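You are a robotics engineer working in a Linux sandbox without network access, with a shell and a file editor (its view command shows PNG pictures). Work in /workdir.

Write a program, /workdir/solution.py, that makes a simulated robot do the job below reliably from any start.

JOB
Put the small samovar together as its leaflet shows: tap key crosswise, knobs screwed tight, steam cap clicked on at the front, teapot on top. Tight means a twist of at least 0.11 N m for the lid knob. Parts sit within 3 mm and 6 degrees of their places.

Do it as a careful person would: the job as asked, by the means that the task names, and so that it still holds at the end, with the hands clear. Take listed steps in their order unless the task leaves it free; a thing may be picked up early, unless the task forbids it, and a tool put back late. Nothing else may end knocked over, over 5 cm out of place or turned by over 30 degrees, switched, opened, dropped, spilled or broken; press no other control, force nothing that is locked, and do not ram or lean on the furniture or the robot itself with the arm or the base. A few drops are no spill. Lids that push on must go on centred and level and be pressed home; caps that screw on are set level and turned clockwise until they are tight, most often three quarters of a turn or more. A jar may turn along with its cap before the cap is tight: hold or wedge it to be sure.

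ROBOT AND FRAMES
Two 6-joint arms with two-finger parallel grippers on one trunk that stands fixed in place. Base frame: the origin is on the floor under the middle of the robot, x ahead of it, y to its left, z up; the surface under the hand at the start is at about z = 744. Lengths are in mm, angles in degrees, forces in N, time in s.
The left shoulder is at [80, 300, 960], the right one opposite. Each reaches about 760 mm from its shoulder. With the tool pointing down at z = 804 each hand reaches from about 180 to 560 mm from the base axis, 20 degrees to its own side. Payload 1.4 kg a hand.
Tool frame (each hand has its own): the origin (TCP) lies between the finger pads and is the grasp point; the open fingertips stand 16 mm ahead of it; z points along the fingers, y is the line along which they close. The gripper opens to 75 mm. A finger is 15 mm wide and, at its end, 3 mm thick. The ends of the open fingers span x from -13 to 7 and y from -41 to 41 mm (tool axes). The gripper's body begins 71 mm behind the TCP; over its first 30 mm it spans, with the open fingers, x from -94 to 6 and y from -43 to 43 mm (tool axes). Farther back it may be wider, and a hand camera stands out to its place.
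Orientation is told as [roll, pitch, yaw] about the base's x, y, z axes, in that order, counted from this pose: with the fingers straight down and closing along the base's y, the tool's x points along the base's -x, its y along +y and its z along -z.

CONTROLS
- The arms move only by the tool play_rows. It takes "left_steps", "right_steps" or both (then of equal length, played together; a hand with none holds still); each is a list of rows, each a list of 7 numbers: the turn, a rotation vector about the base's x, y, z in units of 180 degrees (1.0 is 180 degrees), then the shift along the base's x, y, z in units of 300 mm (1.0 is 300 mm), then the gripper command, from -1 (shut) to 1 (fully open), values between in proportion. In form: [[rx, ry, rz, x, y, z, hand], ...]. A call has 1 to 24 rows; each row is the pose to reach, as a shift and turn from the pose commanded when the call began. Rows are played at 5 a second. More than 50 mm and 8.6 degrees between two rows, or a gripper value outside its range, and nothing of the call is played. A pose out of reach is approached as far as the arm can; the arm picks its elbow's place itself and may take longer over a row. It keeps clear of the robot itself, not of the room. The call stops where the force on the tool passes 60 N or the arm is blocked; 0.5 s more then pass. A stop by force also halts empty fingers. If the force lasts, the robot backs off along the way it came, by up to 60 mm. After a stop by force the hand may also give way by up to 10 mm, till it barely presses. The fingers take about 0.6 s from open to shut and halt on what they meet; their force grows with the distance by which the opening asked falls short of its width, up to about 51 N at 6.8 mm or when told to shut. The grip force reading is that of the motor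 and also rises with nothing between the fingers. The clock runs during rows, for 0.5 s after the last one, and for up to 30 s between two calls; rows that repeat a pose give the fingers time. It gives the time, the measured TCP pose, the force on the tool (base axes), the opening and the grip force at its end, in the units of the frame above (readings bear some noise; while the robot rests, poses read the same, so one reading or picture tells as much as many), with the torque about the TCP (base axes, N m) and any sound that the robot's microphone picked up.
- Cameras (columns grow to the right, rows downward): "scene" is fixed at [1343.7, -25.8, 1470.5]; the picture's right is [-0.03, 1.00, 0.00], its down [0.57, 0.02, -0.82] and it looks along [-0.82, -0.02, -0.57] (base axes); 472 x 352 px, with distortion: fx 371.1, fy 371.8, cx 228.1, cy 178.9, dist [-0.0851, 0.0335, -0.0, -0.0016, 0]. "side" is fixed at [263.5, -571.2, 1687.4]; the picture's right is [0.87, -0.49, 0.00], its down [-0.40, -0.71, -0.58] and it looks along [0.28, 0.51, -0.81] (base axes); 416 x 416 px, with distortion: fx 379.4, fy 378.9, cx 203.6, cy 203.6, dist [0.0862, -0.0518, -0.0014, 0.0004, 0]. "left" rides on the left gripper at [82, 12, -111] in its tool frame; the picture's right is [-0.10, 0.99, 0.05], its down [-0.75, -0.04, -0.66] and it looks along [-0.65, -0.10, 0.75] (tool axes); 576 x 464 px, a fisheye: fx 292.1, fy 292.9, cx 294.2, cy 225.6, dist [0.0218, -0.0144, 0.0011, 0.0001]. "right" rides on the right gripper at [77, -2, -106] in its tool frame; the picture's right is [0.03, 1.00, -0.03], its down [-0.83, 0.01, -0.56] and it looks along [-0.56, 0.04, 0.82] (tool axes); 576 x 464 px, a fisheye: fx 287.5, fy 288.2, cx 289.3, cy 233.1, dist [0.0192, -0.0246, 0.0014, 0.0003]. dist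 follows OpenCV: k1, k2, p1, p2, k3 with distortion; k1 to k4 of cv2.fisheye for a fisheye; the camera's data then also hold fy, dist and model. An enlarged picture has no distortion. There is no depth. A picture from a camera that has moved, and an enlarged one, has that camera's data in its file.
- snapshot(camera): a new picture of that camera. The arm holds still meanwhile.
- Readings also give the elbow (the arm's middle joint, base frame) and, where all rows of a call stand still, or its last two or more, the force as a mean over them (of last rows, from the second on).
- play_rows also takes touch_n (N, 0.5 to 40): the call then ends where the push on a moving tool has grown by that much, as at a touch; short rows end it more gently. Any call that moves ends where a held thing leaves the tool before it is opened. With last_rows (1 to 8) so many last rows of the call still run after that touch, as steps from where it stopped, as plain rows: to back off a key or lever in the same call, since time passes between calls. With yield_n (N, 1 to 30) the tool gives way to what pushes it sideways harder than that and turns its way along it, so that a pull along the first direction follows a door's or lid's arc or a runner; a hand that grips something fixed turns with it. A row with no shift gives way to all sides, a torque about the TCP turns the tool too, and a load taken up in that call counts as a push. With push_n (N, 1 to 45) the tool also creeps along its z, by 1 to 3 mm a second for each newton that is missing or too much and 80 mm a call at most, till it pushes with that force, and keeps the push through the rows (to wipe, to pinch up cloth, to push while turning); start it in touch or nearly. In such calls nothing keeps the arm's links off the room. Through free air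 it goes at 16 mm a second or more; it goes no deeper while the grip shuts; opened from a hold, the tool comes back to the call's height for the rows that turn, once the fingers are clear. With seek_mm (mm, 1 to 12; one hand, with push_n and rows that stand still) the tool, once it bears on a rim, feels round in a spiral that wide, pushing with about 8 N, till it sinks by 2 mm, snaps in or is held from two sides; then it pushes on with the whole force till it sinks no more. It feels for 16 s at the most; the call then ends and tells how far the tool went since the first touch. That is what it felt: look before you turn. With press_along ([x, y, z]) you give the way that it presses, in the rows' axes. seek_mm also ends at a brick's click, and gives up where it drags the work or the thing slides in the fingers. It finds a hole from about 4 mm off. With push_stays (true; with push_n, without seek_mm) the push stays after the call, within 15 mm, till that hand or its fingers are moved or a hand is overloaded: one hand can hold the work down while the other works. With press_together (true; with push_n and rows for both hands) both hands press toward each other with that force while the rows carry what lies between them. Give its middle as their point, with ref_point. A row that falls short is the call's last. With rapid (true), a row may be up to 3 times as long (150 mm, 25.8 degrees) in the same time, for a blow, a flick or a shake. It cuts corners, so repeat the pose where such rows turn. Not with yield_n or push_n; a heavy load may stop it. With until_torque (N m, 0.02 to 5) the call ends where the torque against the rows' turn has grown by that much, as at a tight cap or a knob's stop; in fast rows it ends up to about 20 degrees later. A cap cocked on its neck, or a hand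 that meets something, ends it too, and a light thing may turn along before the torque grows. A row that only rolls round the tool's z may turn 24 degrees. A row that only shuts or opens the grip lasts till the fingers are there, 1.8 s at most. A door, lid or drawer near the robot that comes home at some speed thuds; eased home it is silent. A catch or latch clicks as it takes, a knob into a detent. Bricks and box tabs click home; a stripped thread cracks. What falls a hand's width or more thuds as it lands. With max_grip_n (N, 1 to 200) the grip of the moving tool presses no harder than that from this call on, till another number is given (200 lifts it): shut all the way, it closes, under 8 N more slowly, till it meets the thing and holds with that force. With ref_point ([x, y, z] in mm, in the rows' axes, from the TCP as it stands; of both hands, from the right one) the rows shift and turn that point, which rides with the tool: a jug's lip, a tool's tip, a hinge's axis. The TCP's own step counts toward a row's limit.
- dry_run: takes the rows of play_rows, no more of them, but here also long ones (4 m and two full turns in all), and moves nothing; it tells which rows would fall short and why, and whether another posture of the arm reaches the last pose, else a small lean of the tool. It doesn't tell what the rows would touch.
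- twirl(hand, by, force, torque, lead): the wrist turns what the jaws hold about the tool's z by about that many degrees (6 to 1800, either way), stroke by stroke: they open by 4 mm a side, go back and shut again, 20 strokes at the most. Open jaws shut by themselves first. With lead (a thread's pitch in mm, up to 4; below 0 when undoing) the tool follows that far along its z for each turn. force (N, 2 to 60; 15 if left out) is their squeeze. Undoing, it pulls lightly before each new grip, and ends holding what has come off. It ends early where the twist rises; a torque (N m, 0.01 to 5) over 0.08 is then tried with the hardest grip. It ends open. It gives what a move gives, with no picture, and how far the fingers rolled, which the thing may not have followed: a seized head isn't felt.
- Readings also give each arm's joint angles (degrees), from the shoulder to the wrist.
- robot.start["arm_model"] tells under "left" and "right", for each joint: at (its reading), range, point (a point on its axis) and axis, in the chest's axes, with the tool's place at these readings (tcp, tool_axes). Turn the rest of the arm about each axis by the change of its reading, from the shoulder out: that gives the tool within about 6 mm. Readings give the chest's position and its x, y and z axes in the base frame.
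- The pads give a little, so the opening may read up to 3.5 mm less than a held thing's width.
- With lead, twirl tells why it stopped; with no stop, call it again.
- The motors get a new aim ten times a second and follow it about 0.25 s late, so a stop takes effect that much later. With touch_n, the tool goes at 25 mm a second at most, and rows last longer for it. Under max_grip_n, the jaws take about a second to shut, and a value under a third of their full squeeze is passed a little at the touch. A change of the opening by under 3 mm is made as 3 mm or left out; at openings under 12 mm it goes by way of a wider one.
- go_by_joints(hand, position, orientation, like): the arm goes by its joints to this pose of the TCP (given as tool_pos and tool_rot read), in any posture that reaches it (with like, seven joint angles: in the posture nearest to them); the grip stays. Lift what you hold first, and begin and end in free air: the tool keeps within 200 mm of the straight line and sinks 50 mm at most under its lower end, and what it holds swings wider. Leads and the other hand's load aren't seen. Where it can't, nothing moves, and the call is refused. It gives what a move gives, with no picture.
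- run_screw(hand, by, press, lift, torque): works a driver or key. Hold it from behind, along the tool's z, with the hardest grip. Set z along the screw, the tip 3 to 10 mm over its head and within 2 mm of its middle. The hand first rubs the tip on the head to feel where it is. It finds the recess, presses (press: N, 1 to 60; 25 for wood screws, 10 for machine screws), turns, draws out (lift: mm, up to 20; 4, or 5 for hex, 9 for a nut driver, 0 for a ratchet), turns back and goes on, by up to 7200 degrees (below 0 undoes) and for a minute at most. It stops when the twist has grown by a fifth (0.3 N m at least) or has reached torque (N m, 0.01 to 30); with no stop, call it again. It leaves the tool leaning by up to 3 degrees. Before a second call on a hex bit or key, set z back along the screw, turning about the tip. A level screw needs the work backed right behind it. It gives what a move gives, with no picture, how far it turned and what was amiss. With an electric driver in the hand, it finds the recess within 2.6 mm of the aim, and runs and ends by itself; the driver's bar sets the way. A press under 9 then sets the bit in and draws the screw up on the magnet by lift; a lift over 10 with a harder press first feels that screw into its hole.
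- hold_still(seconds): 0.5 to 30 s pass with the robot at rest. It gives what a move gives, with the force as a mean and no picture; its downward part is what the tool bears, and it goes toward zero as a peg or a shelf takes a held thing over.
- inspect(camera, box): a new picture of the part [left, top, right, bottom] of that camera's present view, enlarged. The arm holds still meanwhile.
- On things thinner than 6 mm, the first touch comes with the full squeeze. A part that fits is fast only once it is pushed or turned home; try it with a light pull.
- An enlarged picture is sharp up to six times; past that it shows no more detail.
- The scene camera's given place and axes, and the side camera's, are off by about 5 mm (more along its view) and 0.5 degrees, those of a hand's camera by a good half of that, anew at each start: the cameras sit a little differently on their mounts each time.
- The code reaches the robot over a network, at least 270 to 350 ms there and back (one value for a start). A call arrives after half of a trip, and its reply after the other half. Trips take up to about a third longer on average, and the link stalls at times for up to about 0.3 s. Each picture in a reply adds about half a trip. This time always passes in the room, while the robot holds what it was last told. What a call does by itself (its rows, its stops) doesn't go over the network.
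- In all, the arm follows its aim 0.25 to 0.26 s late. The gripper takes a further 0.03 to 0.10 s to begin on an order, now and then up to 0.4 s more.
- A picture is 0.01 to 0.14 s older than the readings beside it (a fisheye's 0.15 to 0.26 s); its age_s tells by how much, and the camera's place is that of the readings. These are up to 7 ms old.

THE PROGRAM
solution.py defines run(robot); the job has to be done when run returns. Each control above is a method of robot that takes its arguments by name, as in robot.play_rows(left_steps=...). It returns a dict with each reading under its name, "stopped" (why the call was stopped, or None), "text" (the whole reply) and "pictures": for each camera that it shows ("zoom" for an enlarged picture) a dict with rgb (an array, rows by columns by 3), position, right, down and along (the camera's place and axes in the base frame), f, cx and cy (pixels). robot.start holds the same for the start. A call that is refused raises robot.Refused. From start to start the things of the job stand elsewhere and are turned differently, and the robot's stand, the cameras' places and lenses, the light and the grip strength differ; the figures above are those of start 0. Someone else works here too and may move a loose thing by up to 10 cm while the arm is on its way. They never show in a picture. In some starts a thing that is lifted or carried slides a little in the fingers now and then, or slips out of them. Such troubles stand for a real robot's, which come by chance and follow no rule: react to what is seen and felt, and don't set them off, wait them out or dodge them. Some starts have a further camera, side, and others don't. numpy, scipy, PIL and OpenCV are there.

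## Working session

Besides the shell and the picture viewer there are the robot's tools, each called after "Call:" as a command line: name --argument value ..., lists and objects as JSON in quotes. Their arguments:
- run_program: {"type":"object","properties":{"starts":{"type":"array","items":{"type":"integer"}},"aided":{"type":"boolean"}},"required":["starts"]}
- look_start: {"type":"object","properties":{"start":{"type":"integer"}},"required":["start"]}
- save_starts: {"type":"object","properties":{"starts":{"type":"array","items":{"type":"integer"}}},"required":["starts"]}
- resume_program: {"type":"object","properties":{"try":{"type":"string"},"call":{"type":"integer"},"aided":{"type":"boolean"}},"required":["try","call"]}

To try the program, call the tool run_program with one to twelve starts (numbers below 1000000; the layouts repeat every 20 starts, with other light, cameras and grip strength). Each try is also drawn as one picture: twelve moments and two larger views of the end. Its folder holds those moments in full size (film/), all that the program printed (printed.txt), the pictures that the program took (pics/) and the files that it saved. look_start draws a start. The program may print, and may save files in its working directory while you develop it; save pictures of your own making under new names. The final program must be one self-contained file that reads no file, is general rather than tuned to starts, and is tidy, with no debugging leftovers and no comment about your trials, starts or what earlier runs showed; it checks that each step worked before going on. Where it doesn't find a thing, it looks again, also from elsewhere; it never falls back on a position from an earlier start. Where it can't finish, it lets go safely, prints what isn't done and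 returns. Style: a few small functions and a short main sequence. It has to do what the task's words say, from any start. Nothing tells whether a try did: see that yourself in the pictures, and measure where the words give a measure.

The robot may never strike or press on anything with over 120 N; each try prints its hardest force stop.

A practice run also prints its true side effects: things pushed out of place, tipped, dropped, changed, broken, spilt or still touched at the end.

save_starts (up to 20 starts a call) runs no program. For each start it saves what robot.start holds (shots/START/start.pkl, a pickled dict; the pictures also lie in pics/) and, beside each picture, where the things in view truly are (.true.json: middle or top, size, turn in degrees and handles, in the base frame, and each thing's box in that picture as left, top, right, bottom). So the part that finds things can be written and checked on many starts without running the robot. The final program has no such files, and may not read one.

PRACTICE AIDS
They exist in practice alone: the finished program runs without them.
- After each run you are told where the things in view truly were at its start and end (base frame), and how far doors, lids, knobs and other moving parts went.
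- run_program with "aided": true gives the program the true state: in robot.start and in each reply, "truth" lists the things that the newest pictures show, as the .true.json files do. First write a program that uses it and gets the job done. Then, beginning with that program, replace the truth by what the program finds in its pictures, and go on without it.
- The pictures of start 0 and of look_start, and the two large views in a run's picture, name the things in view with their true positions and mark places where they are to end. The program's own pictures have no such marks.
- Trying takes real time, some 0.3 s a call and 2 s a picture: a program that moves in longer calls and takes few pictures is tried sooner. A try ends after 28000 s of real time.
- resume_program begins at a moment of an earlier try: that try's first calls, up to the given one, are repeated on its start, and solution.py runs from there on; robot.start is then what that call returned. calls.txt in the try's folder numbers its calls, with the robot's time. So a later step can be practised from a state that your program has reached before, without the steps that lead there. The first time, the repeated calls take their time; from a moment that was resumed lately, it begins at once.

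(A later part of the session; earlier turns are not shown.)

```bash
cd /workdir; ls; wc src/*.py; cat src/a_geometry.py; cat src/d_arm.py
```

```text
dev
pics
runs
shots
solution.py
src
start0
tools
  272  1270 10389 src/a_geometry.py
   66   717  4606 src/b_models.py
  292  2023 15224 src/c_vision.py
  230  1568 11879 src/d_arm.py
  194  1496 11496 src/e_world.py
  273  2078 15433 src/f_plan.py
  196  1303 10285 src/g_sight.py
  479  2474 19661 src/h_steps.py
 2002 12929 98973 total
"""Puts the small samovar together in the order of its leaflet.

Every part is a simple solid model. Its outline is fitted to enlarged pictures of the hands' cameras, which tells where
the part lies from the fingers, whatever the motors read. Lengths are in mm, angles in degrees, poses are 4 x 4 matrices.
"""
import contextlib
import copy
import heapq
import itertools
import re
from functools import cached_property, lru_cache, partial, reduce

import cv2
import numpy as np
from scipy.spatial import ConvexHull
from scipy.spatial.transform import Rotation

UP = np.array([0.0, 0.0, 1.0])
HANDS = ("left", "right")
norm = np.linalg.norm


class Trouble(Exception):
    """A step has not worked."""


class OutOfReach(Trouble):
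    """No hand can do a step where things stand now."""


# ---------------------------------------------------------------- poses

def rot(vector):
    return Rotation.from_rotvec(np.radians(vector)).as_matrix()


def rotvec(R):
    return np.degrees(Rotation.from_matrix(R[:3, :3]).as_rotvec())


def pose(R=np.eye(3), at=(0, 0, 0)):
    T = np.eye(4)
    T[:3, :3], T[:3, 3] = R, at
    return T


def shift(x=0.0, y=0.0, z=0.0):
    return pose(at=(x, y, z))


def spin(angle):
    return pose(rot(angle * UP))


def about(point, vector):
    """The turn by a rotation vector about a point."""
    R = rot(vector)
    return pose(R, point - R @ point)


def inv(T):
    return pose(T[:3, :3].T, -T[:3, :3].T @ T[:3, 3])


def apply(T, points):
    return np.asarray(points, float) @ T[:3, :3].T + T[:3, 3]


def unit(v):
    return v / (norm(v, axis=-1, keepdims=True) + 1e-12)


def wrap(angle, period=360):
    return (angle + period / 2) % period - period / 2


def heading(v):
    return np.degrees(np.arctan2(v[1], v[0]))


def angle_between(a, b):
    return np.degrees(np.arctan2(norm(np.cross(a, b)), np.dot(a, b)))


def swing(a, b):
    """The least rotation that takes direction a to direction b."""
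    return rot(unit(np.cross(a, b)) * angle_between(a, b))


def moved(T, step):
    """T shifted by step[:3] and turned about its own origin by step[3:], both in the outer axes."""
    return pose(rot(step[3:]) @ T[:3, :3], T[:3, 3] + step[:3])


def raised(T, height):
    return shift(z=height) @ T


def gap(A, B):
    """The step that moves pose A to pose B."""
    return np.r_[B[:3, 3] - A[:3, 3], rotvec(B[:3, :3] @ A[:3, :3].T)]


# ---------------------------------------------------------------- solids
# A solid has a bounding ball, a signed distance and edges. An edge is a row of: its two ends, the normals of its two
# faces, whether it is convex and whether it is a crease.

class Lathe:
    """A profile of (radius, height), running anticlockwise, turned about an axis.

    Sharp corners show as lines. A third value in a corner overrules that: 1 for a line, 0 for smooth, None for unseen.
    """

    def __init__(self, profile, at=(0, 0, 0), axis=UP, sides=40):
        self.corners, self.sides = profile, sides
        self.profile = np.array([c[:2] for c in profile], float)
        self.frame = pose(swing(UP, unit(np.array(axis, float))), at)
        self.low, self.high = self.profile[:, 1].min(), self.profile[:, 1].max()
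        self.centre = apply(self.frame, (self.low + self.high) / 2 * UP)
        self.radius = np.hypot(self.profile[:, 0].max(), (self.high - self.low) / 2)

    @cached_property
    def edges(self):
        def ring(radius, height, offset=0.0):
            a = (np.arange(self.sides) + offset) * 2 * np.pi / self.sides
            return np.c_[radius * np.cos(a), radius * np.sin(a), np.full(self.sides, height)]

        def add(a, b, n1, n2, convex, crease):
            R = self.frame[:3, :3]
            rows.append(np.c_[apply(self.frame, a), apply(self.frame, b), n1 @ R.T, n2 @ R.T,
                              np.tile([convex, crease], (self.sides, 1))])

        rows, ahead = [], np.roll(self.profile, -1, 0)
        along = unit(ahead - self.profile)
        for i, corner in enumerate(self.corners):
            (r0, z0), (r1, z1) = along[i - 1], along[i]
            crease = corner[2] if len(corner) > 2 else r0 * r1 + z0 * z1 < 0.9
            if corner[0] > 0 and crease is not None:
                add(ring(*corner[:2]), ring(*corner[:2], 1), ring(z0, -r0, 0.5), ring(z1, -r1, 0.5),
                    r0 * z1 - z0 * r1 > -1e-6, crease)
            if z1 > 0.05:
                add(ring(*corner[:2]), ring(*ahead[i]), ring(z1, -r1, -0.5), ring(z1, -r1, 0.5), True, False)
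        return np.vstack(rows)

    @cached_property
    def field(self):
        size = np.ceil([4 * (self.high - self.low) + 240, 4 * self.profile[:, 0].max() + 120]).astype(int)
        mask = np.zeros(size, np.uint8)
        cv2.fillPoly(mask, [np.round(64 * (self.profile - [0, self.low - 30])).astype(np.int32)], 1, shift=4)
        return (cv2.distanceTransform(1 - mask, cv2.DIST_L2, 5) - np.maximum(
            cv2.distanceTransform(mask, cv2.DIST_L2, 5) - 1, 0)) / 4

    def distance(self, points):
        q = apply(inv(self.frame), points)
        row, column = 4 * (q[..., 2] - self.low + 30) + 0.5, 4 * np.hypot(q[..., 0], q[..., 1]) + 0.5
        i, k = np.clip(row, 0, self.field.shape[0] - 1), np.minimum(column, self.field.shape[1] - 1)
        return self.field[i.astype(int), k.astype(int)] + np.maximum(abs(row - i), column - k) / 4


class Hull:
    """The convex solid round some points."""

    def __init__(self, points):
        points = np.array(points, float)
        hull = ConvexHull(points)
        self.planes = np.unique(hull.equations.round(5), axis=0)
        self.centre = (points.min(0) + points.max(0)) / 2
        self.radius = norm(points - self.centre, axis=1).max()
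        normal = hull.equations[:, :3]
        self.edges = np.array([
            np.r_[points[np.delete(hull.simplices[i], k)].ravel(), normal[i], normal[j], 1, normal[i] @ normal[j] < 0.9]
            for i, around in enumerate(hull.neighbors) for k, j in enumerate(around)
            if i < j and normal[i] @ normal[j] < 0.9999])

    def distance(self, points):
        return (points @ self.planes[:, :3].T + self.planes[:, 3]).max(-1)


class Placed:
    """A solid at another pose."""

    def __init__(self, solid, T):
        self.solid, self.back, self.centre, self.radius = solid, inv(T), apply(T, solid.centre), solid.radius
        a, b, first, second, flags = np.split(solid.edges, [3, 6, 9, 12], axis=1)
        self.edges = np.c_[apply(T, a), apply(T, b), first @ T[:3, :3].T, second @ T[:3, :3].T, flags]

    def distance(self, points):
        return self.solid.distance(apply(self.back, points))


class Balls:
    """The room that some balls take up."""

    def __init__(self, points, radii):
        self.points, self.radii = points.reshape(-1, 3), np.resize(radii, points.size // 3)
        self.centre = (self.points.min(0) + self.points.max(0)) / 2
        self.radius = (norm(self.points - self.centre, axis=1) + self.radii).max()

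    def distance(self, points, reach):
        return reduce(np.minimum, (norm(points - point, axis=1) - r for point, r in zip(self.points, self.radii)), reach)


def box(xs, ys, zs):
    return Hull(list(itertools.product(xs, ys, zs)))


def rod(a, b, radius, end_radius=None, ends=1):
    """A round bar from a to b; ends tells whether its ends show as lines."""
    length = norm(np.subtract(b, a))
    profile = [(0, 0), (radius, 0, ends), (end_radius or radius, length, ends), (0, length)]
    return Lathe(profile, a, np.subtract(b, a), 24)


def tube(points):
    """A bent bar through points of (x, y, z, radius)."""
    return [rod(a[:3], b[:3], a[3], b[3], None) for a, b in zip(points, points[1:])]


class Shape:
    """A thing made of solids.

    Its marks are the solids that show how an otherwise round thing is turned. Its bulk only takes up room.
    """

    def __init__(self, *solids, marks=(), bulk=()):
        self.solids, self.plain, self.marked = [*solids, *marks, *bulk], solids, marks
        self.edges = np.vstack([s.edges for s in (*solids, *marks)])
        self.core = Shape(*solids, bulk=bulk) if marks else self
        self.marks = Shape(*marks, bulk=(*solids, *bulk)) if marks else None
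        corners = np.vstack([self.edges[:, :3], self.edges[:, 3:6]])
        self.centre = (corners.min(0) + corners.max(0)) / 2
        self.corners = corners[ConvexHull(corners).vertices]
        self.radius = norm(self.corners - self.centre, axis=1).max()

    @cached_property
    def balls(self):
        """Rows of (x, y, z, radius) that fill the thing."""
        step = self.radius / 4.5
        grid = self.centre + step * np.array(list(itertools.product(range(-5, 6), repeat=3)))
        depth = self.distance(grid)
        return np.c_[grid, 0.6 * step - np.maximum(depth, 0)][depth < 0.55 * step]

    @cached_property
    def skin(self):
        """Some points spread through the thing's material."""
        points = self.centre + self.radius * np.random.default_rng(0).uniform(-1, 1, (20000, 3))
        return points[self.distance(points) < 0][:80]

    def distance(self, points, reach=30.0):
        """The distance of each point from the thing, up to reach."""
        result = np.full(len(points), float(reach))
        for solid in self.solids:
            near = norm(points - solid.centre, axis=1) < solid.radius + reach
            if near.any():
                result[near] = np.minimum(result[near], solid.distance(points[near]))
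        return result

    def hides(self, points, eye):
        """Which of the points the thing hides from the eye."""
        hidden = np.zeros(len(points), bool)
        way, length = unit(eye - points), norm(eye - points, axis=1)
        for solid in self.solids:
            middle = ((solid.centre - points) * way).sum(1)
            half = solid.radius ** 2 - ((solid.centre - points) ** 2).sum(1) + middle ** 2
            half = np.sqrt(np.maximum(half, 0))
            first, last = np.maximum(middle - half, 0), np.minimum(middle + half, length)
            test = np.flatnonzero((last > first) & ~hidden)
            if len(test):
                steps = np.linspace(0, 1, int(np.clip(solid.radius, 12, 48))) ** 1.4
                depth = first[test, None] + (last - first)[test, None] * steps
                hidden[test] = solid.distance(points[test, None] + depth[..., None] * way[test, None]).min(1) < -0.4
        return hidden


# ---------------------------------------------------------------- arms

DOWN = np.diag([-1.0, 1.0, -1.0])
LIMITS = np.array([[-148, -88, 24, -88, 2, -118], [173, 118, 175, 88, 178, 118]])
UPPER_ARM, FOREARM, WRIST, HAND_LENGTH, HAND_OFFSET = 264.0, 252.2, 74.0, 166.3, 44.0
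STIFFNESS = np.radians([80, 80, 80, 10, 10, 10]) * 1000  # N mm per degree
QUIVER = np.array([0.35, 0.85, -0.85, -1.1, 0.5, 0.4])  # degrees that shake each joint free of its friction
WIDE_OPEN = 75.0
FINGERTIP = np.array([3.5, 0, 15.5])  # the corner that is lowest when the fingers lean forward


def aimed(bearing, lean, at=(0, 0, 0)):
    """A tool pose with level jaws, whose fingers point down and lean forward by lean toward a bearing."""
    return pose(rot(bearing * UP) @ rot([0, -lean, 0]) @ DOWN, at)


def posture(base, T):
    """For tool poses T of the arm at base: the degrees left to the nearest joint limit, the places of the elbow and
    the wrist's two hinges, and the axes of the wrist's three joints."""
    x, z = T[..., :3, 0], T[..., :3, 2]
    hinge = T[..., :3, 3] - HAND_OFFSET * x - HAND_LENGTH * z - base
    out = unit(hinge * [1, 1, 0])
    across = np.cross(UP, out)
    pitch = np.arctan2(-z[..., 2], (z * out).sum(-1))
    ahead = out * np.cos(pitch)[..., None] - UP * np.sin(pitch)[..., None]
    wrist = hinge - WRIST * ahead
    r, h = (wrist * out).sum(-1) - 20, wrist[..., 2]
    bend = np.arccos(np.clip((r * r + h * h - UPPER_ARM ** 2 - FOREARM ** 2) / (2 * UPPER_ARM * FOREARM), -1, 1))
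    lift = np.arctan2(h, r) + np.arctan2(FOREARM * np.sin(bend), UPPER_ARM + FOREARM * np.cos(bend))
    elbow = out * (20 + UPPER_ARM * np.cos(lift))[..., None] + UP * (UPPER_ARM * np.sin(lift))[..., None]
    pin = np.cross(across, ahead)
    roll = np.arctan2((np.cross(pin, x) * z).sum(-1), (pin * x).sum(-1))
    swivel = np.arctan2(out[..., 1], out[..., 0]) * -np.sign(base[1])
    sway = np.arcsin(np.clip((z * across).sum(-1), -1, 1))
    joints = np.degrees(np.stack([swivel, -lift, bend, pitch + lift - bend, sway, roll], -1)) + [0, 90, 13.8, -13.8, 90, 0]
    room = np.minimum((joints - LIMITS[0]) * [1, 1, 0.5, 1, 1, 1], LIMITS[1] - joints).min(-1)
    return room, base + np.stack([elbow, wrist, hinge], -2), np.stack([across, pin, z], -1)


def joint_axes(base, T):
    """A point on each joint's axis, and the axes, from the shoulder out."""
    _, (elbow, wrist, hinge), axes = posture(base, T)
    across, pin, z = axes.T
    points = [base, base + 20 * np.cross(across, UP), elbow, wrist, hinge, hinge]
    return np.array(points), np.array([UP, across, across, across, pin, z])


def bent(base, T, angles):
    """A tool pose after the joints have turned on by some angles."""
    for point, axis, angle in reversed(list(zip(*joint_axes(base, T), angles))):
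        T = about(point, angle * axis) @ T
    return T


def yielding(base, T, point, force):
    """By how many degrees the soft joints give way when the tool exerts a force at a point."""
    points, axes = joint_axes(base, T)
    return (np.cross(point - points, force) * axes).sum(1) / STIFFNESS


def glide(poses, base, length=8.0, angle=2.0):
    """Closely spaced poses through the given ones. The tool turns about the upright as the arm's joints allow."""
    path = [poses[0]]
    for A, B in zip(poses, poses[1:]):
        middle = heading(A[:3, 3] + B[:3, 3] - 2 * base)
        turn = wrap(heading(B[:, 1]) - 90 - middle) - wrap(heading(A[:, 1]) - 90 - middle)
        rest = rotvec(rot(-turn * UP) @ B[:3, :3] @ A[:3, :3].T)
        count = int(max(norm(B[:3, 3] - A[:3, 3]) / length, np.hypot(turn, norm(rest)) / angle)) + 1
        share = np.arange(1, count + 1)[:, None] / count
        stretch = np.tile(np.eye(4), (count, 1, 1))
        stretch[:, :3, :3] = rot(share * turn * UP) @ rot(share * rest) @ A[:3, :3]
        stretch[:, :3, 3] = A[:3, 3] + share * (B[:3, 3] - A[:3, 3])
        path += list(stretch)


class Arm:
    """One arm with its camera. Its pose is the motors' reading, put right by what its pictures have shown."""

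    def __init__(self, robot, hand, sounds):
        self.robot, self.hand, self.sounds = robot, hand, sounds
        self.side = 1 if hand == "left" else -1
        self.shoulder = np.array([60.0, 300.0 * self.side, 960.0])
        self.offset, self.slack, self.doubt = np.zeros(3), np.zeros(6), np.diag([0, 0.8, 0.8, 2.5, 2, 2.5]) ** 2
        self.held, self.hold, self.width, self.grip, self.knows_errors = None, None, 0.0, WIDE_OPEN, False
        self.claim = []  # the tool poses that are kept free for this arm while it holds the samovar
        self.take_in(robot.start)
        self.aim, self.sag, self.push = self.read, np.zeros(6), np.zeros(3)
        self.lens = Lens(robot.snapshot(camera=hand)["pictures"][hand])
        self.mount = self.told_mount = inv(self.read) @ self.lens.pose
        self.finger_match = 0.15
        self.find_fingers()

    def find_fingers(self):
        """Puts the camera's place on the hand right by where it sees the fingers."""
        picture = self.look(self.pose[:3, 3], 58)
        (shape, T), = picture.blockers
        picture.blockers = []
        fit = fit_near(picture, shape, [T], 10, [3, 3, 3, 0.2, 0.2, 0.2], grain=0.015)
        if fit.match > self.finger_match:
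            self.mount, self.finger_match = inv(fit.pose) @ T @ self.mount, fit.match

    def take_in(self, reply):
        turn = Rotation.from_euler("xyz", reply[f"{self.hand}_tool_rot"], degrees=True).as_matrix()
        self.read = pose(turn @ DOWN, reply[f"{self.hand}_tool_pos"])
        self.opening, self.reply = reply[f"{self.hand}_opening"], reply

    @property
    def base(self):
        return self.shoulder + self.offset

    @property
    def pose(self):
        return shift(*self.offset) @ bent(self.shoulder, self.read, self.slack)

    def aim_for(self, T, push):
        """The pose to command, so that the soft joints bring the tool to T, bear the held thing and push with a force."""
        point, force = apply(T, FINGERTIP), push
        if self.held:
            point, force = (T @ self.hold)[:3, 3], push + self.held.weight * UP
        return moved(shift(*-self.offset) @ bent(self.base, T, yielding(self.base, T, point, force) - self.slack), self.sag)

    @property
    def twist(self):
        """The torque (N m) against a clockwise turn about the upright."""
        return self.reply[f"{self.hand}_moment"][2]

    @property
    def load(self):
        """The force (N) with which the tool presses down."""
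        return self.reply[f"{self.hand}_force"][2]

    def learn_level(self, up, spread):
        """Learns the joints' errors from a direction that was seen and is known to be the upright."""
        axes, before = joint_axes(self.shoulder, self.read)[1].T[:2], self.pose
        self.doubt = self.doubt + np.diag([0, 0, 0, 0.02, 0.02, 0.02])
        error, weight = rotvec(swing(up, UP))[:2], np.linalg.inv(axes @ self.doubt @ axes.T + spread)
        if error @ weight @ error < 12:
            gain = self.doubt @ axes.T @ weight
            self.slack, self.doubt = self.slack + gain @ error, self.doubt - gain @ axes @ self.doubt
            self.offset = self.offset - gap(before, self.pose)[:3]

    def play(self, aims, **options):
        """Commands poses, one to a row."""
        steps = np.array([gap(self.aim, T) for T in aims])
        rows = np.c_[steps[:, 3:] / 180, steps[:, :3] / 300, np.full(len(aims), 2 * self.grip / WIDE_OPEN - 1)]
        self.take_in(self.robot.play_rows(**{f"{self.hand}_steps": rows.tolist()}, **options))
        cut_short = self.reply["stopped"] or "out of reach" * ("out of reach" in self.reply["text"])
        self.aim, self.push = (self.read, np.zeros(3)) if cut_short else (aims[-1], self.push)
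        self.sounds += re.findall("snap|pop", " ".join(re.findall("heard:.*", self.reply["text"])))
        if self.held and (self.opening < 0.4 * self.width or "left the tool" in cut_short):
            self.held.slip((self.pose @ self.hold)[:3, 3])
            self.held = None
            raise Trouble("it has slipped out of the fingers")
        if cut_short:
            raise Trouble(f"the {self.hand} arm has stopped short: {cut_short}")

    def rows(self, path, pace, push=np.zeros(3)):
        """The aims that take up a push and lead along a path by up to pace mm a row, with a gentle start and end."""
        ramp, self.push = np.linspace(self.push, push, int(norm(push - self.push) / 2) + 1)[1:], push
        aims = [self.aim] + [self.aim_for(path[0], force) for force in ramp] + [self.aim_for(T, push) for T in path]
        sizes = [gap(A, B) for A, B in zip(aims, aims[1:])]
        way = np.r_[0, np.cumsum([max(norm(s[:3]) / pace, norm(s[3:]) / min(pace, 7.5), 1e-6) for s in sizes])]
        speeds = np.ones(int(way[-1]) + 2)
        speeds[[0, -1]] = 0.5
        marks = np.interp(np.cumsum(speeds) / speeds.sum() * way[-1], way, np.arange(len(way)))
        return [moved(aims[k], sizes[k] * (m - k)) for m in marks for k in [min(int(m), len(sizes) - 1)]]

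    def follow(self, path, pace):
        rows = self.rows(path, pace)
        for first in range(0, len(rows), 22):
            self.play(rows[first:first + 22])

    def move(self, T):
        self.follow(glide([self.pose, T], self.base), 9)

    def creep(self, *path, push=np.zeros(3), pace=5.0):
        """Moves slowly along a short path. A fading quiver of the joints brings the tool to rest in spite of their friction."""
        rows = self.rows(path, pace, push)
        rows += [rows[-1]] * 13
        rows = [bent(self.shoulder, T, QUIVER * (-1) ** k * min(k / 15, 1)) for k, T in enumerate(rows[::-1])][::-1]
        for last in range((len(rows) - 1) % 24 + 1, len(rows) + 1, 24):
            self.play(rows[max(last - 24, 0):last])

    def ease(self):
        """Takes back any push."""
        self.follow([self.pose], 7)

    def settle(self, T, within=0.7):
        """Moves to a pose close by and learns by how much the soft joints fall short. Tells whether the way was free."""
        before = self.sag
        for _ in range(5):
            self.creep(T)
            error = gap(self.pose, T)
            if norm(error[:2]) < within and abs(error[2]) < 1.3 * within and norm(error[3:]) < within:
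                break
            self.sag = self.sag + error * (0.9 if norm(error[:3]) > 2 else 0.6)
            if norm((self.sag - before)[:3]) > 14:
                self.sag = before
                self.ease()
                return False
        return True

    def lower(self, T, beyond=0.0):
        """Lowers the tool to a pose, or up to some way beyond it, till it is held up. Gives the height that is left."""
        height = gap(T, self.pose)[2]
        while height > -beyond and gap(T, self.pose)[2] < height + 3:
            height = max(height - 4.5, -beyond)
            self.creep(raised(T, height))
        return gap(T, self.pose)[2]

    def rub(self, T, radius):
        """Pushes down lightly while the tool spirals out from a pose and back to it."""
        spiral = [shift(*(rot(a * UP) @ [radius * np.sin(np.radians(a / 4)), 0, 0])) @ T for a in range(0, 721, 30)]
        self.creep(*spiral, push=-2.5 * UP, pace=1.2)

    def set_grip(self, opening, **options):
        before, self.grip = self.grip, float(np.clip(opening, 0, WIDE_OPEN))
        if options or self.grip != before:
            self.play([self.aim], **options)

    def look(self, point, radius):
        """An enlarged picture of a ball, which knows where the camera and the fingers are."""
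        picture = enlarge(self.robot, self.hand, self.lens, apply(inv(self.pose @ self.mount), point), radius)
        self.read = picture.pose @ inv(self.told_mount)
        picture.pose = self.pose @ self.mount
        picture.blockers = [(fingers(round(self.opening)), self.pose)]
        return picture
```

```bash
cd /workdir; cat src/e_world.py src/f_plan.py
```

```text
# ---------------------------------------------------------------- things and where they are

BOARD_TOP = 9.0
FAIR, GOOD = 0.25, 0.42  # matches of an outline
TINTS = {"brass": lambda r, g, b: b < 0.62 * r,
         "dark": lambda r, g, b: np.clip((0.8 - np.maximum(r, b)) / 0.35, 0, 1) * (b > 0.5 * r) * (b < 1.35 * r + 0.06),
         "white": lambda r, g, b: (g > 0.45) & (b > 0.55 * r) & (b < 1.3 * r),
         "blue": lambda r, g, b: (b > 1.1 * r + 0.05) & (b > g)}


class Grip:
    """A way to take a thing: at some height and way out from its axis, where it has some width, from some turns about
    the axis. cost tells how far the grip is shunned, seat_cost how much more so at the seat."""

    def __init__(self, height, width, turns=range(0, 360, 10), out=0.0, cost=0.0, seat_cost=0.0, when_upright=True):
        self.point, self.width, self.turns = (out, 0, height), width, turns
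        self.cost, self.seat_cost, self.when_upright = cost, seat_cost, when_upright


class Thing:
    """A thing on the table.

    period: the turn after which it looks the same, 0 if it is round; tilts: the ways it may lie; home: where to look
    first; parent and seat: its place in the finished samovar; depth: how far it sinks into that place.
    """

    def __init__(self, name, shape, tint, period=0, tilts=(0,), home=None, grips=(), parent=None, seat=None, depth=0.0):
        self.name, self.shape, self.tint, self.period, self.tilts, self.home = name, shape, tint, period, tilts, home
        self.grips, self.parent, self.seat, self.depth = grips, parent, seat, depth
        self.pose, self.sure, self.seated, self.tight, self.done = None, False, False, False, False
        self.last_near, self.not_at, self.failures, self.turned = [], [], 0, 0
        self.squeeze, self.weight = 30.0, 0.15  # N
        self.fair = FAIR  # the least match by which a hand's camera knows it on the table
        self.disturbs = []  # the parts that are checked again once this one is in place
        self.rest = 0.0  # how far over its seat it is let go
        self.fastens, self.loose_fit, self.turn_tolerance, self.shift_tolerance = False, False, 3.5, np.inf
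        self.pad_depths, self.viewing_lean, self.tilts_after_fall = (9, 13) if len(tilts) > 1 else (9,), 50, tilts
        self.skews = {0: 0}  # the turns with which it may be set into its seat, to be straightened there, and their costs

    @property
    def centre(self):
        return apply(self.pose, self.shape.centre)

    @property
    def goal(self):
        return self.parent.pose @ self.seat

    def lose(self, place):
        """Notes that it has gone missing near a place."""
        self.pose, self.seated, self.sure, self.turned, self.last_near = None, False, False, 0, [place]

    def slip(self, place):
        """Notes that it has fallen from a place. Over its seat, it may have dropped into it."""
        self.lose(place)
        self.tilts = self.tilts_after_fall
        if norm((place - self.goal[:3, 3])[:2]) < 12:
            self.pose, self.seated = self.goal, True

    def unspun(self, T, before):
        """A new pose; if the thing is round, without a turn about its axis from the pose before."""
        return T if self.period else pose(swing(before[:3, 2], T[:3, 2]) @ before[:3, :3], T[:3, 3])

    def resting(self, tilt, turn, place):
        """Its pose when it lies on a surface with its middle over a place."""
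        R = rot(turn * UP) @ rot([tilt, 0, 0])
        middle = R @ self.shape.core.centre
        return pose(R, place - np.r_[middle[:2], (self.shape.corners @ R[2]).min() * (tilt > 0)])


class Bench:
    """The robot, the table's height and all things on the table."""

    def __init__(self, robot):
        self.robot, self.level, self.rng = robot, 744.0, np.random.default_rng(0)
        self.sounds = []
        self.arms = [Arm(robot, hand, self.sounds) for hand in HANDS]
        self.fixed = {name: Lens(data) for name, data in robot.start["pictures"].items() if name not in HANDS}
        self.views = {}
        handles = [Grip(136, width, turns, out) for width, turns in ((14.2, (90, 270)), (49.8, (0, 180))) for out in (-98.2, 98.2)]
        self.body = Thing("samovar", BODY, "brass", 360, grips=handles)
        left, right = self.boards = [Thing("lid board", RING_BOARD, "blue", 360), Thing("teapot board", BOARD, "blue", 180)]
        flats = range(15, 360, 30)
        key_grips = [Grip(43, 6, (0, 180)), Grip(43, 33, (90, 270)),
                     *[Grip(11, 11.8, (turn, turn + 180), when_upright=False) for turn in range(60, 121, 15)]]
        pot_grips = [Grip(33, 7.4, [180], 57), Grip(33, 7.4, [0], 57, 1, 25), Grip(58.5, 47, flats, 0, 5, 9)]
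        self.key = Thing("tap key", KEY, "brass", 180, (0, 100, 118), left, key_grips, self.body, shift(0, -102.1, 66), 20)
        self.lid = Thing("lid", LID, "brass", 360, (0,), left, [Grip(24, 49, flats)], self.body, shift(z=146.3), 53)
        self.knobs = [Thing(f"lid knob {k + 1}", KNOB, "dark", 0, (0, 90), left, [Grip(24, 22.6)],
                            self.lid, shift(x, 0, 13), 10) for k, x in enumerate((-52.6, 52.6))]
        self.cap = Thing("steam cap", CAP, "brass", 0, (0, 90), right, [Grip(11, 18.7)], self.lid, shift(0, -48, 13), 8)
        self.crown = Thing("crown", CROWN, "brass", 0, (0,), right, [Grip(32, 72), Grip(8, 49.4, when_upright=False)],
                           self.lid, shift(z=30.5), 23)
        self.pot = Thing("teapot", POT, "white", 360, (0,), right, pot_grips, self.lid, shift(z=61.5), 7)
        self.pot_lid = Thing("teapot lid", POT_LID, "white", 0, (0, 127), right, [Grip(24.5, 14.8)], self.pot, shift(z=53.5), 7)
        for small, rest in zip((*self.knobs, self.cap), (3.0, 3.0, 1.7)):
            small.fastens, small.squeeze, small.rest, small.fair = True, 200.0, rest, 0.33
        for loose in (self.crown, self.pot, self.pot_lid):
            loose.loose_fit, loose.rest = True, 1.5
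        self.lid.weight, self.crown.weight, self.pot.weight = 1.7, 0.5, 0.9
        self.lid.turn_tolerance, self.crown.shift_tolerance, self.pot.shift_tolerance = 2.2, 1.8, 1.8
        for skew in (30, 60, 90, -60, -30):
            self.key.skews[skew], self.pot.skews[skew], self.pot.skews[-skew] = 12, 3 + abs(skew) / 30, 3 + abs(skew) / 30
        self.key.viewing_lean, self.lid.viewing_lean, self.pot.viewing_lean = 130, 60, 45
        self.crown.tilts_after_fall, self.pot.tilts_after_fall = (0, 68, 180), (0, 63, 90, 125, 180)
        self.knobs[1].disturbs, self.cap.disturbs, self.pot_lid.disturbs = [self.lid], [self.lid], [self.pot, self.key]
        self.parts = [self.key, self.lid, *self.knobs, self.cap, self.crown, self.pot, self.pot_lid]

    @property
    def clicked(self):
        """Whether the steam cap was heard to snap on, and not to pop off again."""
        return self.sounds[-1:] == ["snap"]

    def other(self, arm):
        return self.arms[arm is self.arms[0]]

    def holder(self, thing):
        return next((arm for arm in self.arms if arm.held is thing), None)

    def standing(self, but=()):
        """The things whose places are known and that no hand holds."""
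        return [t for t in (self.body, *self.boards, *self.parts)
                if t.pose is not None and t not in but and not self.holder(t)]

    def obstacles(self, but=(), with_boards=True):
        """Shapes and poses of the things that the arms keep clear of."""
        found = [(t.shape, t.pose) for t in self.standing(but) if with_boards or t not in self.boards]
        found += [(t.shape, t.goal) for t in self.parts if t.pose is None and t.last_near]
        if not with_boards and self.boards[0].pose is not None:
            found.append((RING, self.boards[0].pose))
        return found

    def free_places(self, thing, count=5):
        """Points near a thing, on or between the boards, that are far from all other things and from the boards' edges."""
        grid = thing.centre + [(x, y, 0) for x in range(-180, 181, 15) for y in range(-180, 181, 15)]
        grid[:, 2] = [self.floor(p) for p in grid]
        flat = [all(self.floor(p + step) == p[2] for step in 36 * np.r_[np.eye(2, 3), -np.eye(2, 3)]) for p in grid]
        table = ConvexHull(np.vstack([apply(t.pose, t.shape.core.corners)[:, :2] for t in self.standing(self.parts)])).equations
        inside = (grid[:, :2] @ table[:, :2].T + table[:, 2]).max(1) < -30
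        grid = grid[np.array(flat) & inside & (abs(grid[:, 0] - 420) < 130)]
        low, high = (np.min([shape.distance(apply(inv(T), grid + height * UP), reach)
                             for shape, T in self.obstacles([thing], with_boards=False)], 0)
                     for height, reach in ((15, 60), (130, 110)))
        merit, places = low + 0.7 * high - 0.15 * norm(grid - thing.centre, axis=1), []
        for point in grid[np.argsort(-merit)]:
            if len(places) < count and all(norm(point - p) > 45 for p in places):
                places.append(point)
        return places

    def floor(self, point):
        """The height of the board or table under a point."""
        on_board = any((abs(apply(inv(b.pose), [*point[:2], self.level])[:2]) < [105, 135]).all()
                       for b in self.boards if b.pose is not None)
        return self.level + BOARD_TOP * on_board

    def grounded(self, thing, T, eye):
        """A pose moved along the line of sight till the thing rests on what is under it."""
        line = apply(T, thing.shape.centre) - eye
        drop = self.floor(eye + line) - apply(T, thing.shape.corners)[:, 2].min()
        return shift(*(line * drop / line[2])) @ T if thing.parent else T

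    def update(self, thing, T):
        """Notes a thing's new pose; the parts that sit on it go along."""
        for part in self.parts:
            if part.seated and part.parent is thing:
                self.update(part, T @ inv(thing.pose) @ part.pose)
        thing.pose = T

    def stack(self, thing):
        """The other things that make up the samovar, if this one is part of it."""
        members = [self.body] + [part for part in self.parts if part.seated]
        return [t for t in self.standing([thing]) if t in members and thing in members]

    def figure(self, thing):
        """The shape of a thing with the parts that are fast on it, hidden in part by the rest of the samovar."""
        plain, marks, bulk = list(thing.shape.plain), list(thing.shape.marked), []
        for other in self.stack(thing):
            solids = [Placed(solid, inv(thing.pose) @ other.pose) for solid in other.shape.solids]
            shown = (other.done or other.tight) and other.parent is thing is self.lid
            (bulk if not shown else plain if other is self.crown else marks).extend(solids)
        shape = Shape(*plain, marks=marks, bulk=bulk)
        for whole, own in ((shape, thing.shape), (shape.core, thing.shape.core)):
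            whole.centre, whole.radius = own.centre, own.radius
        return shape

    def blocked(self, picture, thing):
        """The picture, told which loose things may hide this one."""
        view = copy.copy(picture)
        view.blockers = picture.blockers + [(a.held.shape, a.pose @ a.hold) for a in self.arms if a.held not in (None, thing)]
        view.riders = len(view.blockers)
        view.blockers += [(t.shape, t.pose) for t in self.standing([thing, *self.boards, *self.stack(thing)])]
        view.blockers += [(fingers(round(arm.opening)), arm.pose) for arm in self.arms if arm.claim]
        return view


# ---------------------------------------------------------------- planning

LEANS = np.r_[-130:-70:10, -70:80:5, 80:131:10]
PLAY = 14.0
HANDY = np.array([430.0, 0.0])  # where both hands reach the samovar well
FREE_THREAD = 1050  # degrees by which a knob runs down its stud before it may come tight
TRUNK = Shape(box((-130, 165), (-420, 420), (875, 920)), box((-130, 150), (-120, 120), (600, 880)),
              rod((0, 0, 900), (0, 0, 1500), 45), *[rod((60, y, 900), (60, y, 1020), 55) for y in (-300, 300)])


@lru_cache(None)
def hand_balls(opening):
    """Rows of (x, y, z, radius) that cover the hand, with a margin that grows away from the fingertips."""
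    balls = [(-44, 0, z, 35) for z in (-100, -133, -166)] + [(x, 5, -122, 12) for x in (0, 25, 50, 70)] + [(88, 5, -116, 21)]
    balls += [(x, y * max(27, opening / 2 + 5), -69, 19) for x in (-78, -44, -10) for y in (-1, -0.33, 0.33, 1)]
    for z, back, thick, count in [(14, -7, 3, 3), (8, -12, 4, 3), (0, -19, 5, 4), (-13, -30, 7, 4), (-28, -47, 12, 4),
                                  (-46, -80, 19, 5)]:
        balls += [(x, side * (opening + thick) / 2, z, thick / 2)
                  for x in np.linspace(back + thick / 2, 5.5 - thick / 2, count) for side in (-1, 1)]
    balls = np.array(balls, float)
    balls[:, 3] += 0.03 * norm(balls[:, :3], axis=1)
    return balls


def distance_of(points, radii, obstacles):
    """For each row of balls: how far the nearest one is from the obstacles, up to 30 mm."""
    result = np.full(points.shape[:2], 30.0)
    for shape, T in obstacles:
        near = np.nonzero(norm(points - apply(T, shape.centre), axis=2) < shape.radius + 30 + radii)
        if len(near[0]):
            distance = shape.distance(apply(inv(T), points[near]), 75) - radii[near[1]]
            result[near] = np.minimum(result[near], distance)
    return result.min(1)


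def arm_balls(arm, poses, opening, load=None):
    """For each tool pose the middles of the balls that cover an arm and its load, and the balls' radii."""
    balls = hand_balls(round(opening))
    if load:
        balls = np.vstack([balls, np.c_[apply(arm.hold, load.shape.balls[:, :3]), load.shape.balls[:, 3]]])
    hand = balls[:, :3] @ poses[:, :3, :3].transpose(0, 2, 1) + poses[:, None, :3, 3]
    _, places, axes = posture(arm.base, poses)
    links = [[0.75, 0.25, 0], [0.5, 0.5, 0], [0.25, 0.75, 0], [0, 1, 0], [0, 0.5, 0.5]] @ places
    motor = places[:, 2:] - [[35], [66]] * axes[:, 1:2]
    return np.concatenate([hand, links, motor], 1), np.r_[balls[:, 3], np.full(7, 42.0)]


def clearance(bench, arm, poses, opening, obstacles, load=None):
    """For each tool pose: how far an arm and its load keep from the obstacles and the robot, and how far from the table."""
    other = bench.other(arm)
    points, radii = arm_balls(other, np.array([other.pose, *other.claim]), other.opening)
    obstacles = obstacles + [(TRUNK, shift(*arm.offset)), (Balls(points, radii + 10), np.eye(4))]
    points, radii = arm_balls(arm, poses, opening, load)
    return np.c_[distance_of(points, radii, obstacles), (points[..., 2] - radii).min(1) - bench.level]


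def route(bench, arm, goal):
    """A clear path from the tool to a goal, through poses drawn at random where the straight way is barred."""
    obstacles, rng = bench.obstacles(), bench.rng
    if arm.held is bench.key and not bench.lid.seated:
        obstacles.append((Shape(rod((0, 0, 100), (0, 0, 500), 50)), bench.body.pose))

    def apart(poses, T):
        cosine = ((poses[..., :3, :3] * T[:3, :3]).sum((-1, -2)) - 1) / 2
        return np.hypot(norm(poses[..., :3, 3] - T[:3, 3], axis=-1), 120 * np.arccos(np.clip(cosine, -1, 1)))

    def margins(poses):
        return np.c_[clearance(bench, arm, poses, arm.opening, obstacles, arm.held), posture(arm.base, poses)[0]]

    def free(poses, care):
        near_ends = [m - 1.5 + care * apart(poses, T)[:, None] * [0.12, 0.25, 0.02] for m, T in zip(at_ends, ends)]
        return (margins(poses) >= np.minimum(np.minimum(*near_ends), care * np.array([18, 75, 4]))).all(1)

    def drawn():
        T, spread = straight[int(np.clip(rng.uniform(-0.3, 1.3), 0, 0.999) * len(straight))], rng.uniform(15, 110)
        at = T[:3, 3] + spread * (rng.normal(size=3) + 0.7 * UP)
        if rng.random() < 0.3:
            return aimed(heading(at - arm.base) + rng.normal(0, 25), rng.uniform(10, 70), at)
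        return pose(T[:3, :3] @ rot([0, rng.normal(0, 0.2 * spread), 0]), at)

    ends = np.array([arm.pose, goal])
    at_ends, straight = margins(ends), glide(ends, arm.base)
    if free(straight, 1).all():
        return straight
    for count, care in ((150, 1), (500, 1), (500, 0.4)):
        nodes = np.array([drawn() for _ in range(count)])
        nodes = np.concatenate([ends, nodes[free(nodes, care)]])
        to_go, queue, reached = apart(nodes, goal), [(0.0, 0.0, 0, [])], set()
        for _ in range(5 * count):
            while queue and queue[0][2] in reached:
                heapq.heappop(queue)
            if not queue:
                break
            _, length, k, before = heapq.heappop(queue)
            if before and not free(glide(nodes[[before[-1], k]], arm.base, 12, 5), care).all():
                continue
            if k == 1:
                return glide(nodes[before + [k]], arm.base)
            reached.add(k)
            for i, step in enumerate(apart(nodes, nodes[k])):
                heapq.heappush(queue, (length + step + 1.3 * to_go[i], length + step, i, before + [k]))
    raise Trouble("no clear way for the arm")


@lru_cache(None)
def grasps(thing):
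    """A table of the kinds of grasp, and for each kind the tool's poses in the thing's frame."""
    kinds, poses, count = [], [], max(len(grip.turns) for grip in thing.grips)
    for grip, depth, lean in itertools.product(thing.grips, thing.pad_depths, LEANS):
        cost = grip.cost + min(((lean - 25) / 40) ** 2, 4) + (depth - thing.pad_depths[0]) / 3
        kinds.append((grip.width, lean, cost, grip.seat_cost + (max(lean - thing.viewing_lean, 0) / 10) ** 2, grip.when_upright))
        poses.append([aimed(turn, lean, grip.point) @ shift(1.5, 0, -depth) for turn in np.resize(grip.turns, count)])
    middle = thing.shape.core.centre  # lying, it may also be taken by its two ends
    for side, extra in itertools.product((-90, 90), range(0, 360 // count, 15)):
        kinds.append((2 * middle[2], 90, 4, 0, False))
        poses.append([spin(turn + extra) @ pose(rot([side, 0, 0]) @ DOWN, middle) @ shift(1.5, 0, -10)
                      for turn in range(0, 360, 360 // count)])
    return np.rec.fromrecords(kinds, names="width, lean, cost, seat_cost, when_upright"), np.array(poses)


def backed_off(T, width, distance):
    """Tool poses drawn back from a grasp: sideways where the thing leaves the fingers no play, else up and back."""
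    way = UP - T[..., :3, 2] if width + PLAY / 2 < WIDE_OPEN else 0.5 * UP + unit(T[..., :3, 0] * [1, 1, 0])
    T = T.copy()
    T[..., :3, 3] += distance * unit(way)
    return T


def vantage(T, width):
    """The tool poses from which a hand looks at a thing before and after a grasp."""
    return raised(backed_off(T, width, 55), 15)


def awkwardness(bench, arm, thing, T, tools, width, rise):
    """How awkward it is to come to a thing at pose T, or to raise it from there, with each of some tool poses."""
    stops = np.stack([tools, backed_off(tools, width, 22), vantage(tools, width), raised(tools, rise)], 1)
    room = posture(arm.base, stops)[0].min(1)
    floor = min(apply(T, thing.shape.corners)[:, 2].min(), bench.level + BOARD_TOP) - bench.level
    opening, cost = min(width + PLAY, WIDE_OPEN), np.full(len(tools), np.inf)
    usable = np.flatnonzero((room > 3) & (abs(tools[:, 2, 1]) < 0.6))
    usable = usable[clearance(bench, arm, tools[usable], opening, [])[:, 1] > floor - 1]
    if len(usable):
        others = bench.obstacles([thing])
        near = clearance(bench, arm, tools[usable], opening, others + [(thing.shape, T)]) - [0, floor - 2]
        usable, near = usable[near.min(1) > -4], near.min(1)[near.min(1) > -4]
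        far = clearance(bench, arm, stops[usable, 1:].reshape(-1, 4, 4), opening, others)[:, 0].reshape(-1, 3)
        clear = np.minimum(near, (far - [1, 6, 1]).min(1))
        sideways = wrap(heading(tools[usable, :3, 1].T) - 90 - heading(T[:3, 3] - arm.base))
        cost[usable] = (np.maximum(20 - room[usable], 0) / 11) ** 2 + (np.maximum(5 - clear, 0) / 3) ** 2 + (sideways / 90) ** 2
        spot, eyes = apply(T, (thing.depth + 3) * UP), (tools[usable] @ arm.mount)[:, None, :3, 3]
        sight = spot + np.linspace(0.2, 0.8, 9)[:, None] * (eyes - spot)
        cost[usable] += np.clip((8 - distance_of(sight, np.zeros(9), others)) / 4, 0, 4)
    return cost


def grasp_costs(bench, thing, T, rise):
    """The awkwardness of each grasp of a thing at pose T, by arm, kind and turn."""
    kinds, poses = grasps(thing)
    costs = np.full((2, *poses.shape[:2]), np.inf)
    widths = set(kinds.width[kinds.when_upright | (T[2, 2] < 0.98)])
    for (k, arm), width in itertools.product([(k, arm) for k, arm in enumerate(bench.arms) if not arm.claim], widths):
        tools = T @ poses[kinds.width == width]
        cost = awkwardness(bench, arm, thing, T, tools.reshape(-1, 4, 4), width, rise)
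        costs[k, kinds.width == width] = cost.reshape(tools.shape[:2])
    return costs


class Move:
    """One carrying of a thing: the arm, its grasp and the grasp's width, and the stopover it leads to, if any."""

    def __init__(self, bench, thing, taking, leaving, stopover=None):
        kinds, poses = grasps(thing)
        costs = taking + (leaving if thing.period == 360 else leaving.min(2, keepdims=True)) + kinds.cost[:, None]
        costs = costs + thing.failures * np.random.default_rng(thing.failures).uniform(0, 2, (2, len(kinds), 1))
        arm, kind, turn = np.unravel_index(costs.argmin(), costs.shape)
        self.cost, self.arm, self.grasp, self.width = costs.min(), bench.arms[arm], poses[kind, turn], kinds.width[kind]
        self.lean, self.stopover = kinds.lean[kind], stopover


def stopovers(bench, thing):
    """Poses in which a thing may be set down for a new grasp."""
    standing, balls = thing.pose[2, 2] > 0.98, thing.shape.balls
    middle = apply(thing.pose, thing.shape.core.centre)
    places = [np.r_[middle[:2], bench.floor(middle)]] if standing and thing.period == 360 else bench.free_places(thing)
    poses = [thing.resting(0, turn, place) for place in places for turn in range(0, thing.period or 1, 30)]
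    if not standing:
        poses += [thing.resting(tilt, turn, place) for tilt in thing.tilts[1:2] for place in places[:3] for turn in range(0, 360, 30)]
    others = bench.obstacles([thing], with_boards=False)
    return [T for T in poses if distance_of(apply(T, balls[:, :3])[None], balls[:, 3], others)[0] > 3]


def plan(bench, thing):
    """The next move of a part: to its seat, or to the first of up to two stopovers if no one grasp suits both ends."""
    def cheapest(costs, stops):
        moves = [Move(bench, thing, costs, there + onward + 3, T) for T, there, onward in stops]
        return min([Move(bench, thing, costs, seating)] + moves, key=lambda move: move.cost)

    taking = grasp_costs(bench, thing, thing.pose, 30)
    seating = np.min([grasp_costs(bench, thing, thing.goal @ spin(skew), thing.depth + 25) + cost
                      for skew, cost in thing.skews.items()], 0) + grasps(thing)[0].seat_cost[:, None]
    best = cheapest(taking, [])
    if best.cost > 7:
        stops = [(T, grasp_costs(bench, thing, T, 30), np.inf) for T in stopovers(bench, thing)]
        for _ in range(2):
            stops = [(T, there, cheapest(there, [s for s in stops if s[2] < 40]).cost) for T, there, _ in stops]
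        best = cheapest(taking, stops)
    return best


def plan_turn(bench, thing, turn=0):
    """The grasp by which a seated part is best turned a little."""
    costs = np.maximum(*(grasp_costs(bench, thing, thing.pose @ spin(angle), 0) for angle in (0, turn)))
    return Move(bench, thing, costs, np.zeros_like(costs))


def plan_sweep(bench, key):
    """The grasp that would take the key by its faces if it stood crosswise, opened wide enough for it as it stands."""
    kinds, (thin, wide) = grasps(key)[0], (grip.width for grip in key.grips[:2])
    costs = grasp_costs(bench, key, key.goal, 0) + 99 * ((kinds.width > thin) | (kinds.lean < 25))[:, None]
    move = Move(bench, key, costs, np.zeros_like(costs))
    move.grasp, move.width = spin(gap(key.pose, key.goal)[5]) @ move.grasp, wide
    return move


def steadying(bench, thing, force):
    """A push on a part that points into the samovar's foot, so that it keeps the samovar from sliding and tipping."""
    return force * unit(0.3 * (bench.body.pose[:3, 3] - thing.centre) - 130 * UP)


def plan_strokes(bench, knob):
    """The grasp from which a knob is best turned clockwise, with the angle of a stroke. The last strokes are short."""
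    last, moves = knob.turned >= FREE_THREAD, []
    costs = grasp_costs(bench, knob, knob.pose, 0)
    for sweep in (40, 60, 90, 120, 150):
        ahead = [np.roll(costs, k, 2) for k in range(sweep // 10 + 1 + last)]
        along = 0.7 * costs + np.mean(ahead, 0) + 0.3 * np.max(ahead, 0) + (100 if last else 360) / sweep
        moves.append(Move(bench, knob, along, np.zeros_like(costs)))
        moves[-1].sweep = sweep
    return min(moves, key=lambda move: move.cost)


def plan_press(bench, cap):
    """The grasp in which the cap is best pressed hard: one in which the joints give way little."""
    costs = grasp_costs(bench, cap, cap.pose, 0)
    for k, kind, turn in np.argwhere(costs < 30):
        base, tool = bench.arms[k].base, cap.pose @ grasps(cap)[1][kind, turn]
        angles = yielding(base, tool, cap.centre, steadying(bench, cap, 40))
        room = posture(base, bent(base, tool, angles - bench.arms[k].slack))[0]
        costs[k, kind, turn] += (norm(angles) / 10) ** 2 + max(8 - room, 0)
    return Move(bench, cap, costs, np.zeros_like(costs))


def plan_hold(bench, body, part, planner):
    """The grasp of a handle of the samovar that leaves the other hand the best moves at a part and at the lid."""
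    (kinds, poses), costs = grasps(body), grasp_costs(bench, body, body.pose, 0)
    groups = 4 * np.arange(2)[:, None, None] + 2 * (poses[..., 0, 3] > 0) + (kinds.lean[:, None] > 70)
    moves = [Move(bench, body, costs, np.where(groups == k, 0, np.inf)) for k in range(8)]
    for move in moves:
        move.arm.claim = [body.pose @ move.grasp, vantage(body.pose @ move.grasp, move.width)]
        move.cost += planner(bench, part).cost + min(plan_turn(bench, bench.lid).cost, 60) / 4 if move.cost < 20 else np.inf
        move.arm.claim = []
    return min(moves, key=lambda move: move.cost)


def plan_drag(bench, body):
    """The move that slides the samovar a short way over free table, toward where both hands reach it."""
    goals = np.array([shift(*(rot(turn * UP) @ [40, 0, 0])) @ body.pose for turn in range(0, 360, 15)])
    room = distance_of(np.array([apply(T, BODY.balls[:, :3]) for T in goals]), BODY.balls[:, 3],
                       bench.obstacles([body, *bench.stack(body)]))
    goal = goals[(norm(goals[:, :2, 3] - HANDY, axis=1) - 5 * np.minimum(room, 15)).argmin()]
    return Move(bench, body, grasp_costs(bench, body, body.pose, 0), grasp_costs(bench, body, goal, 0), goal)
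```

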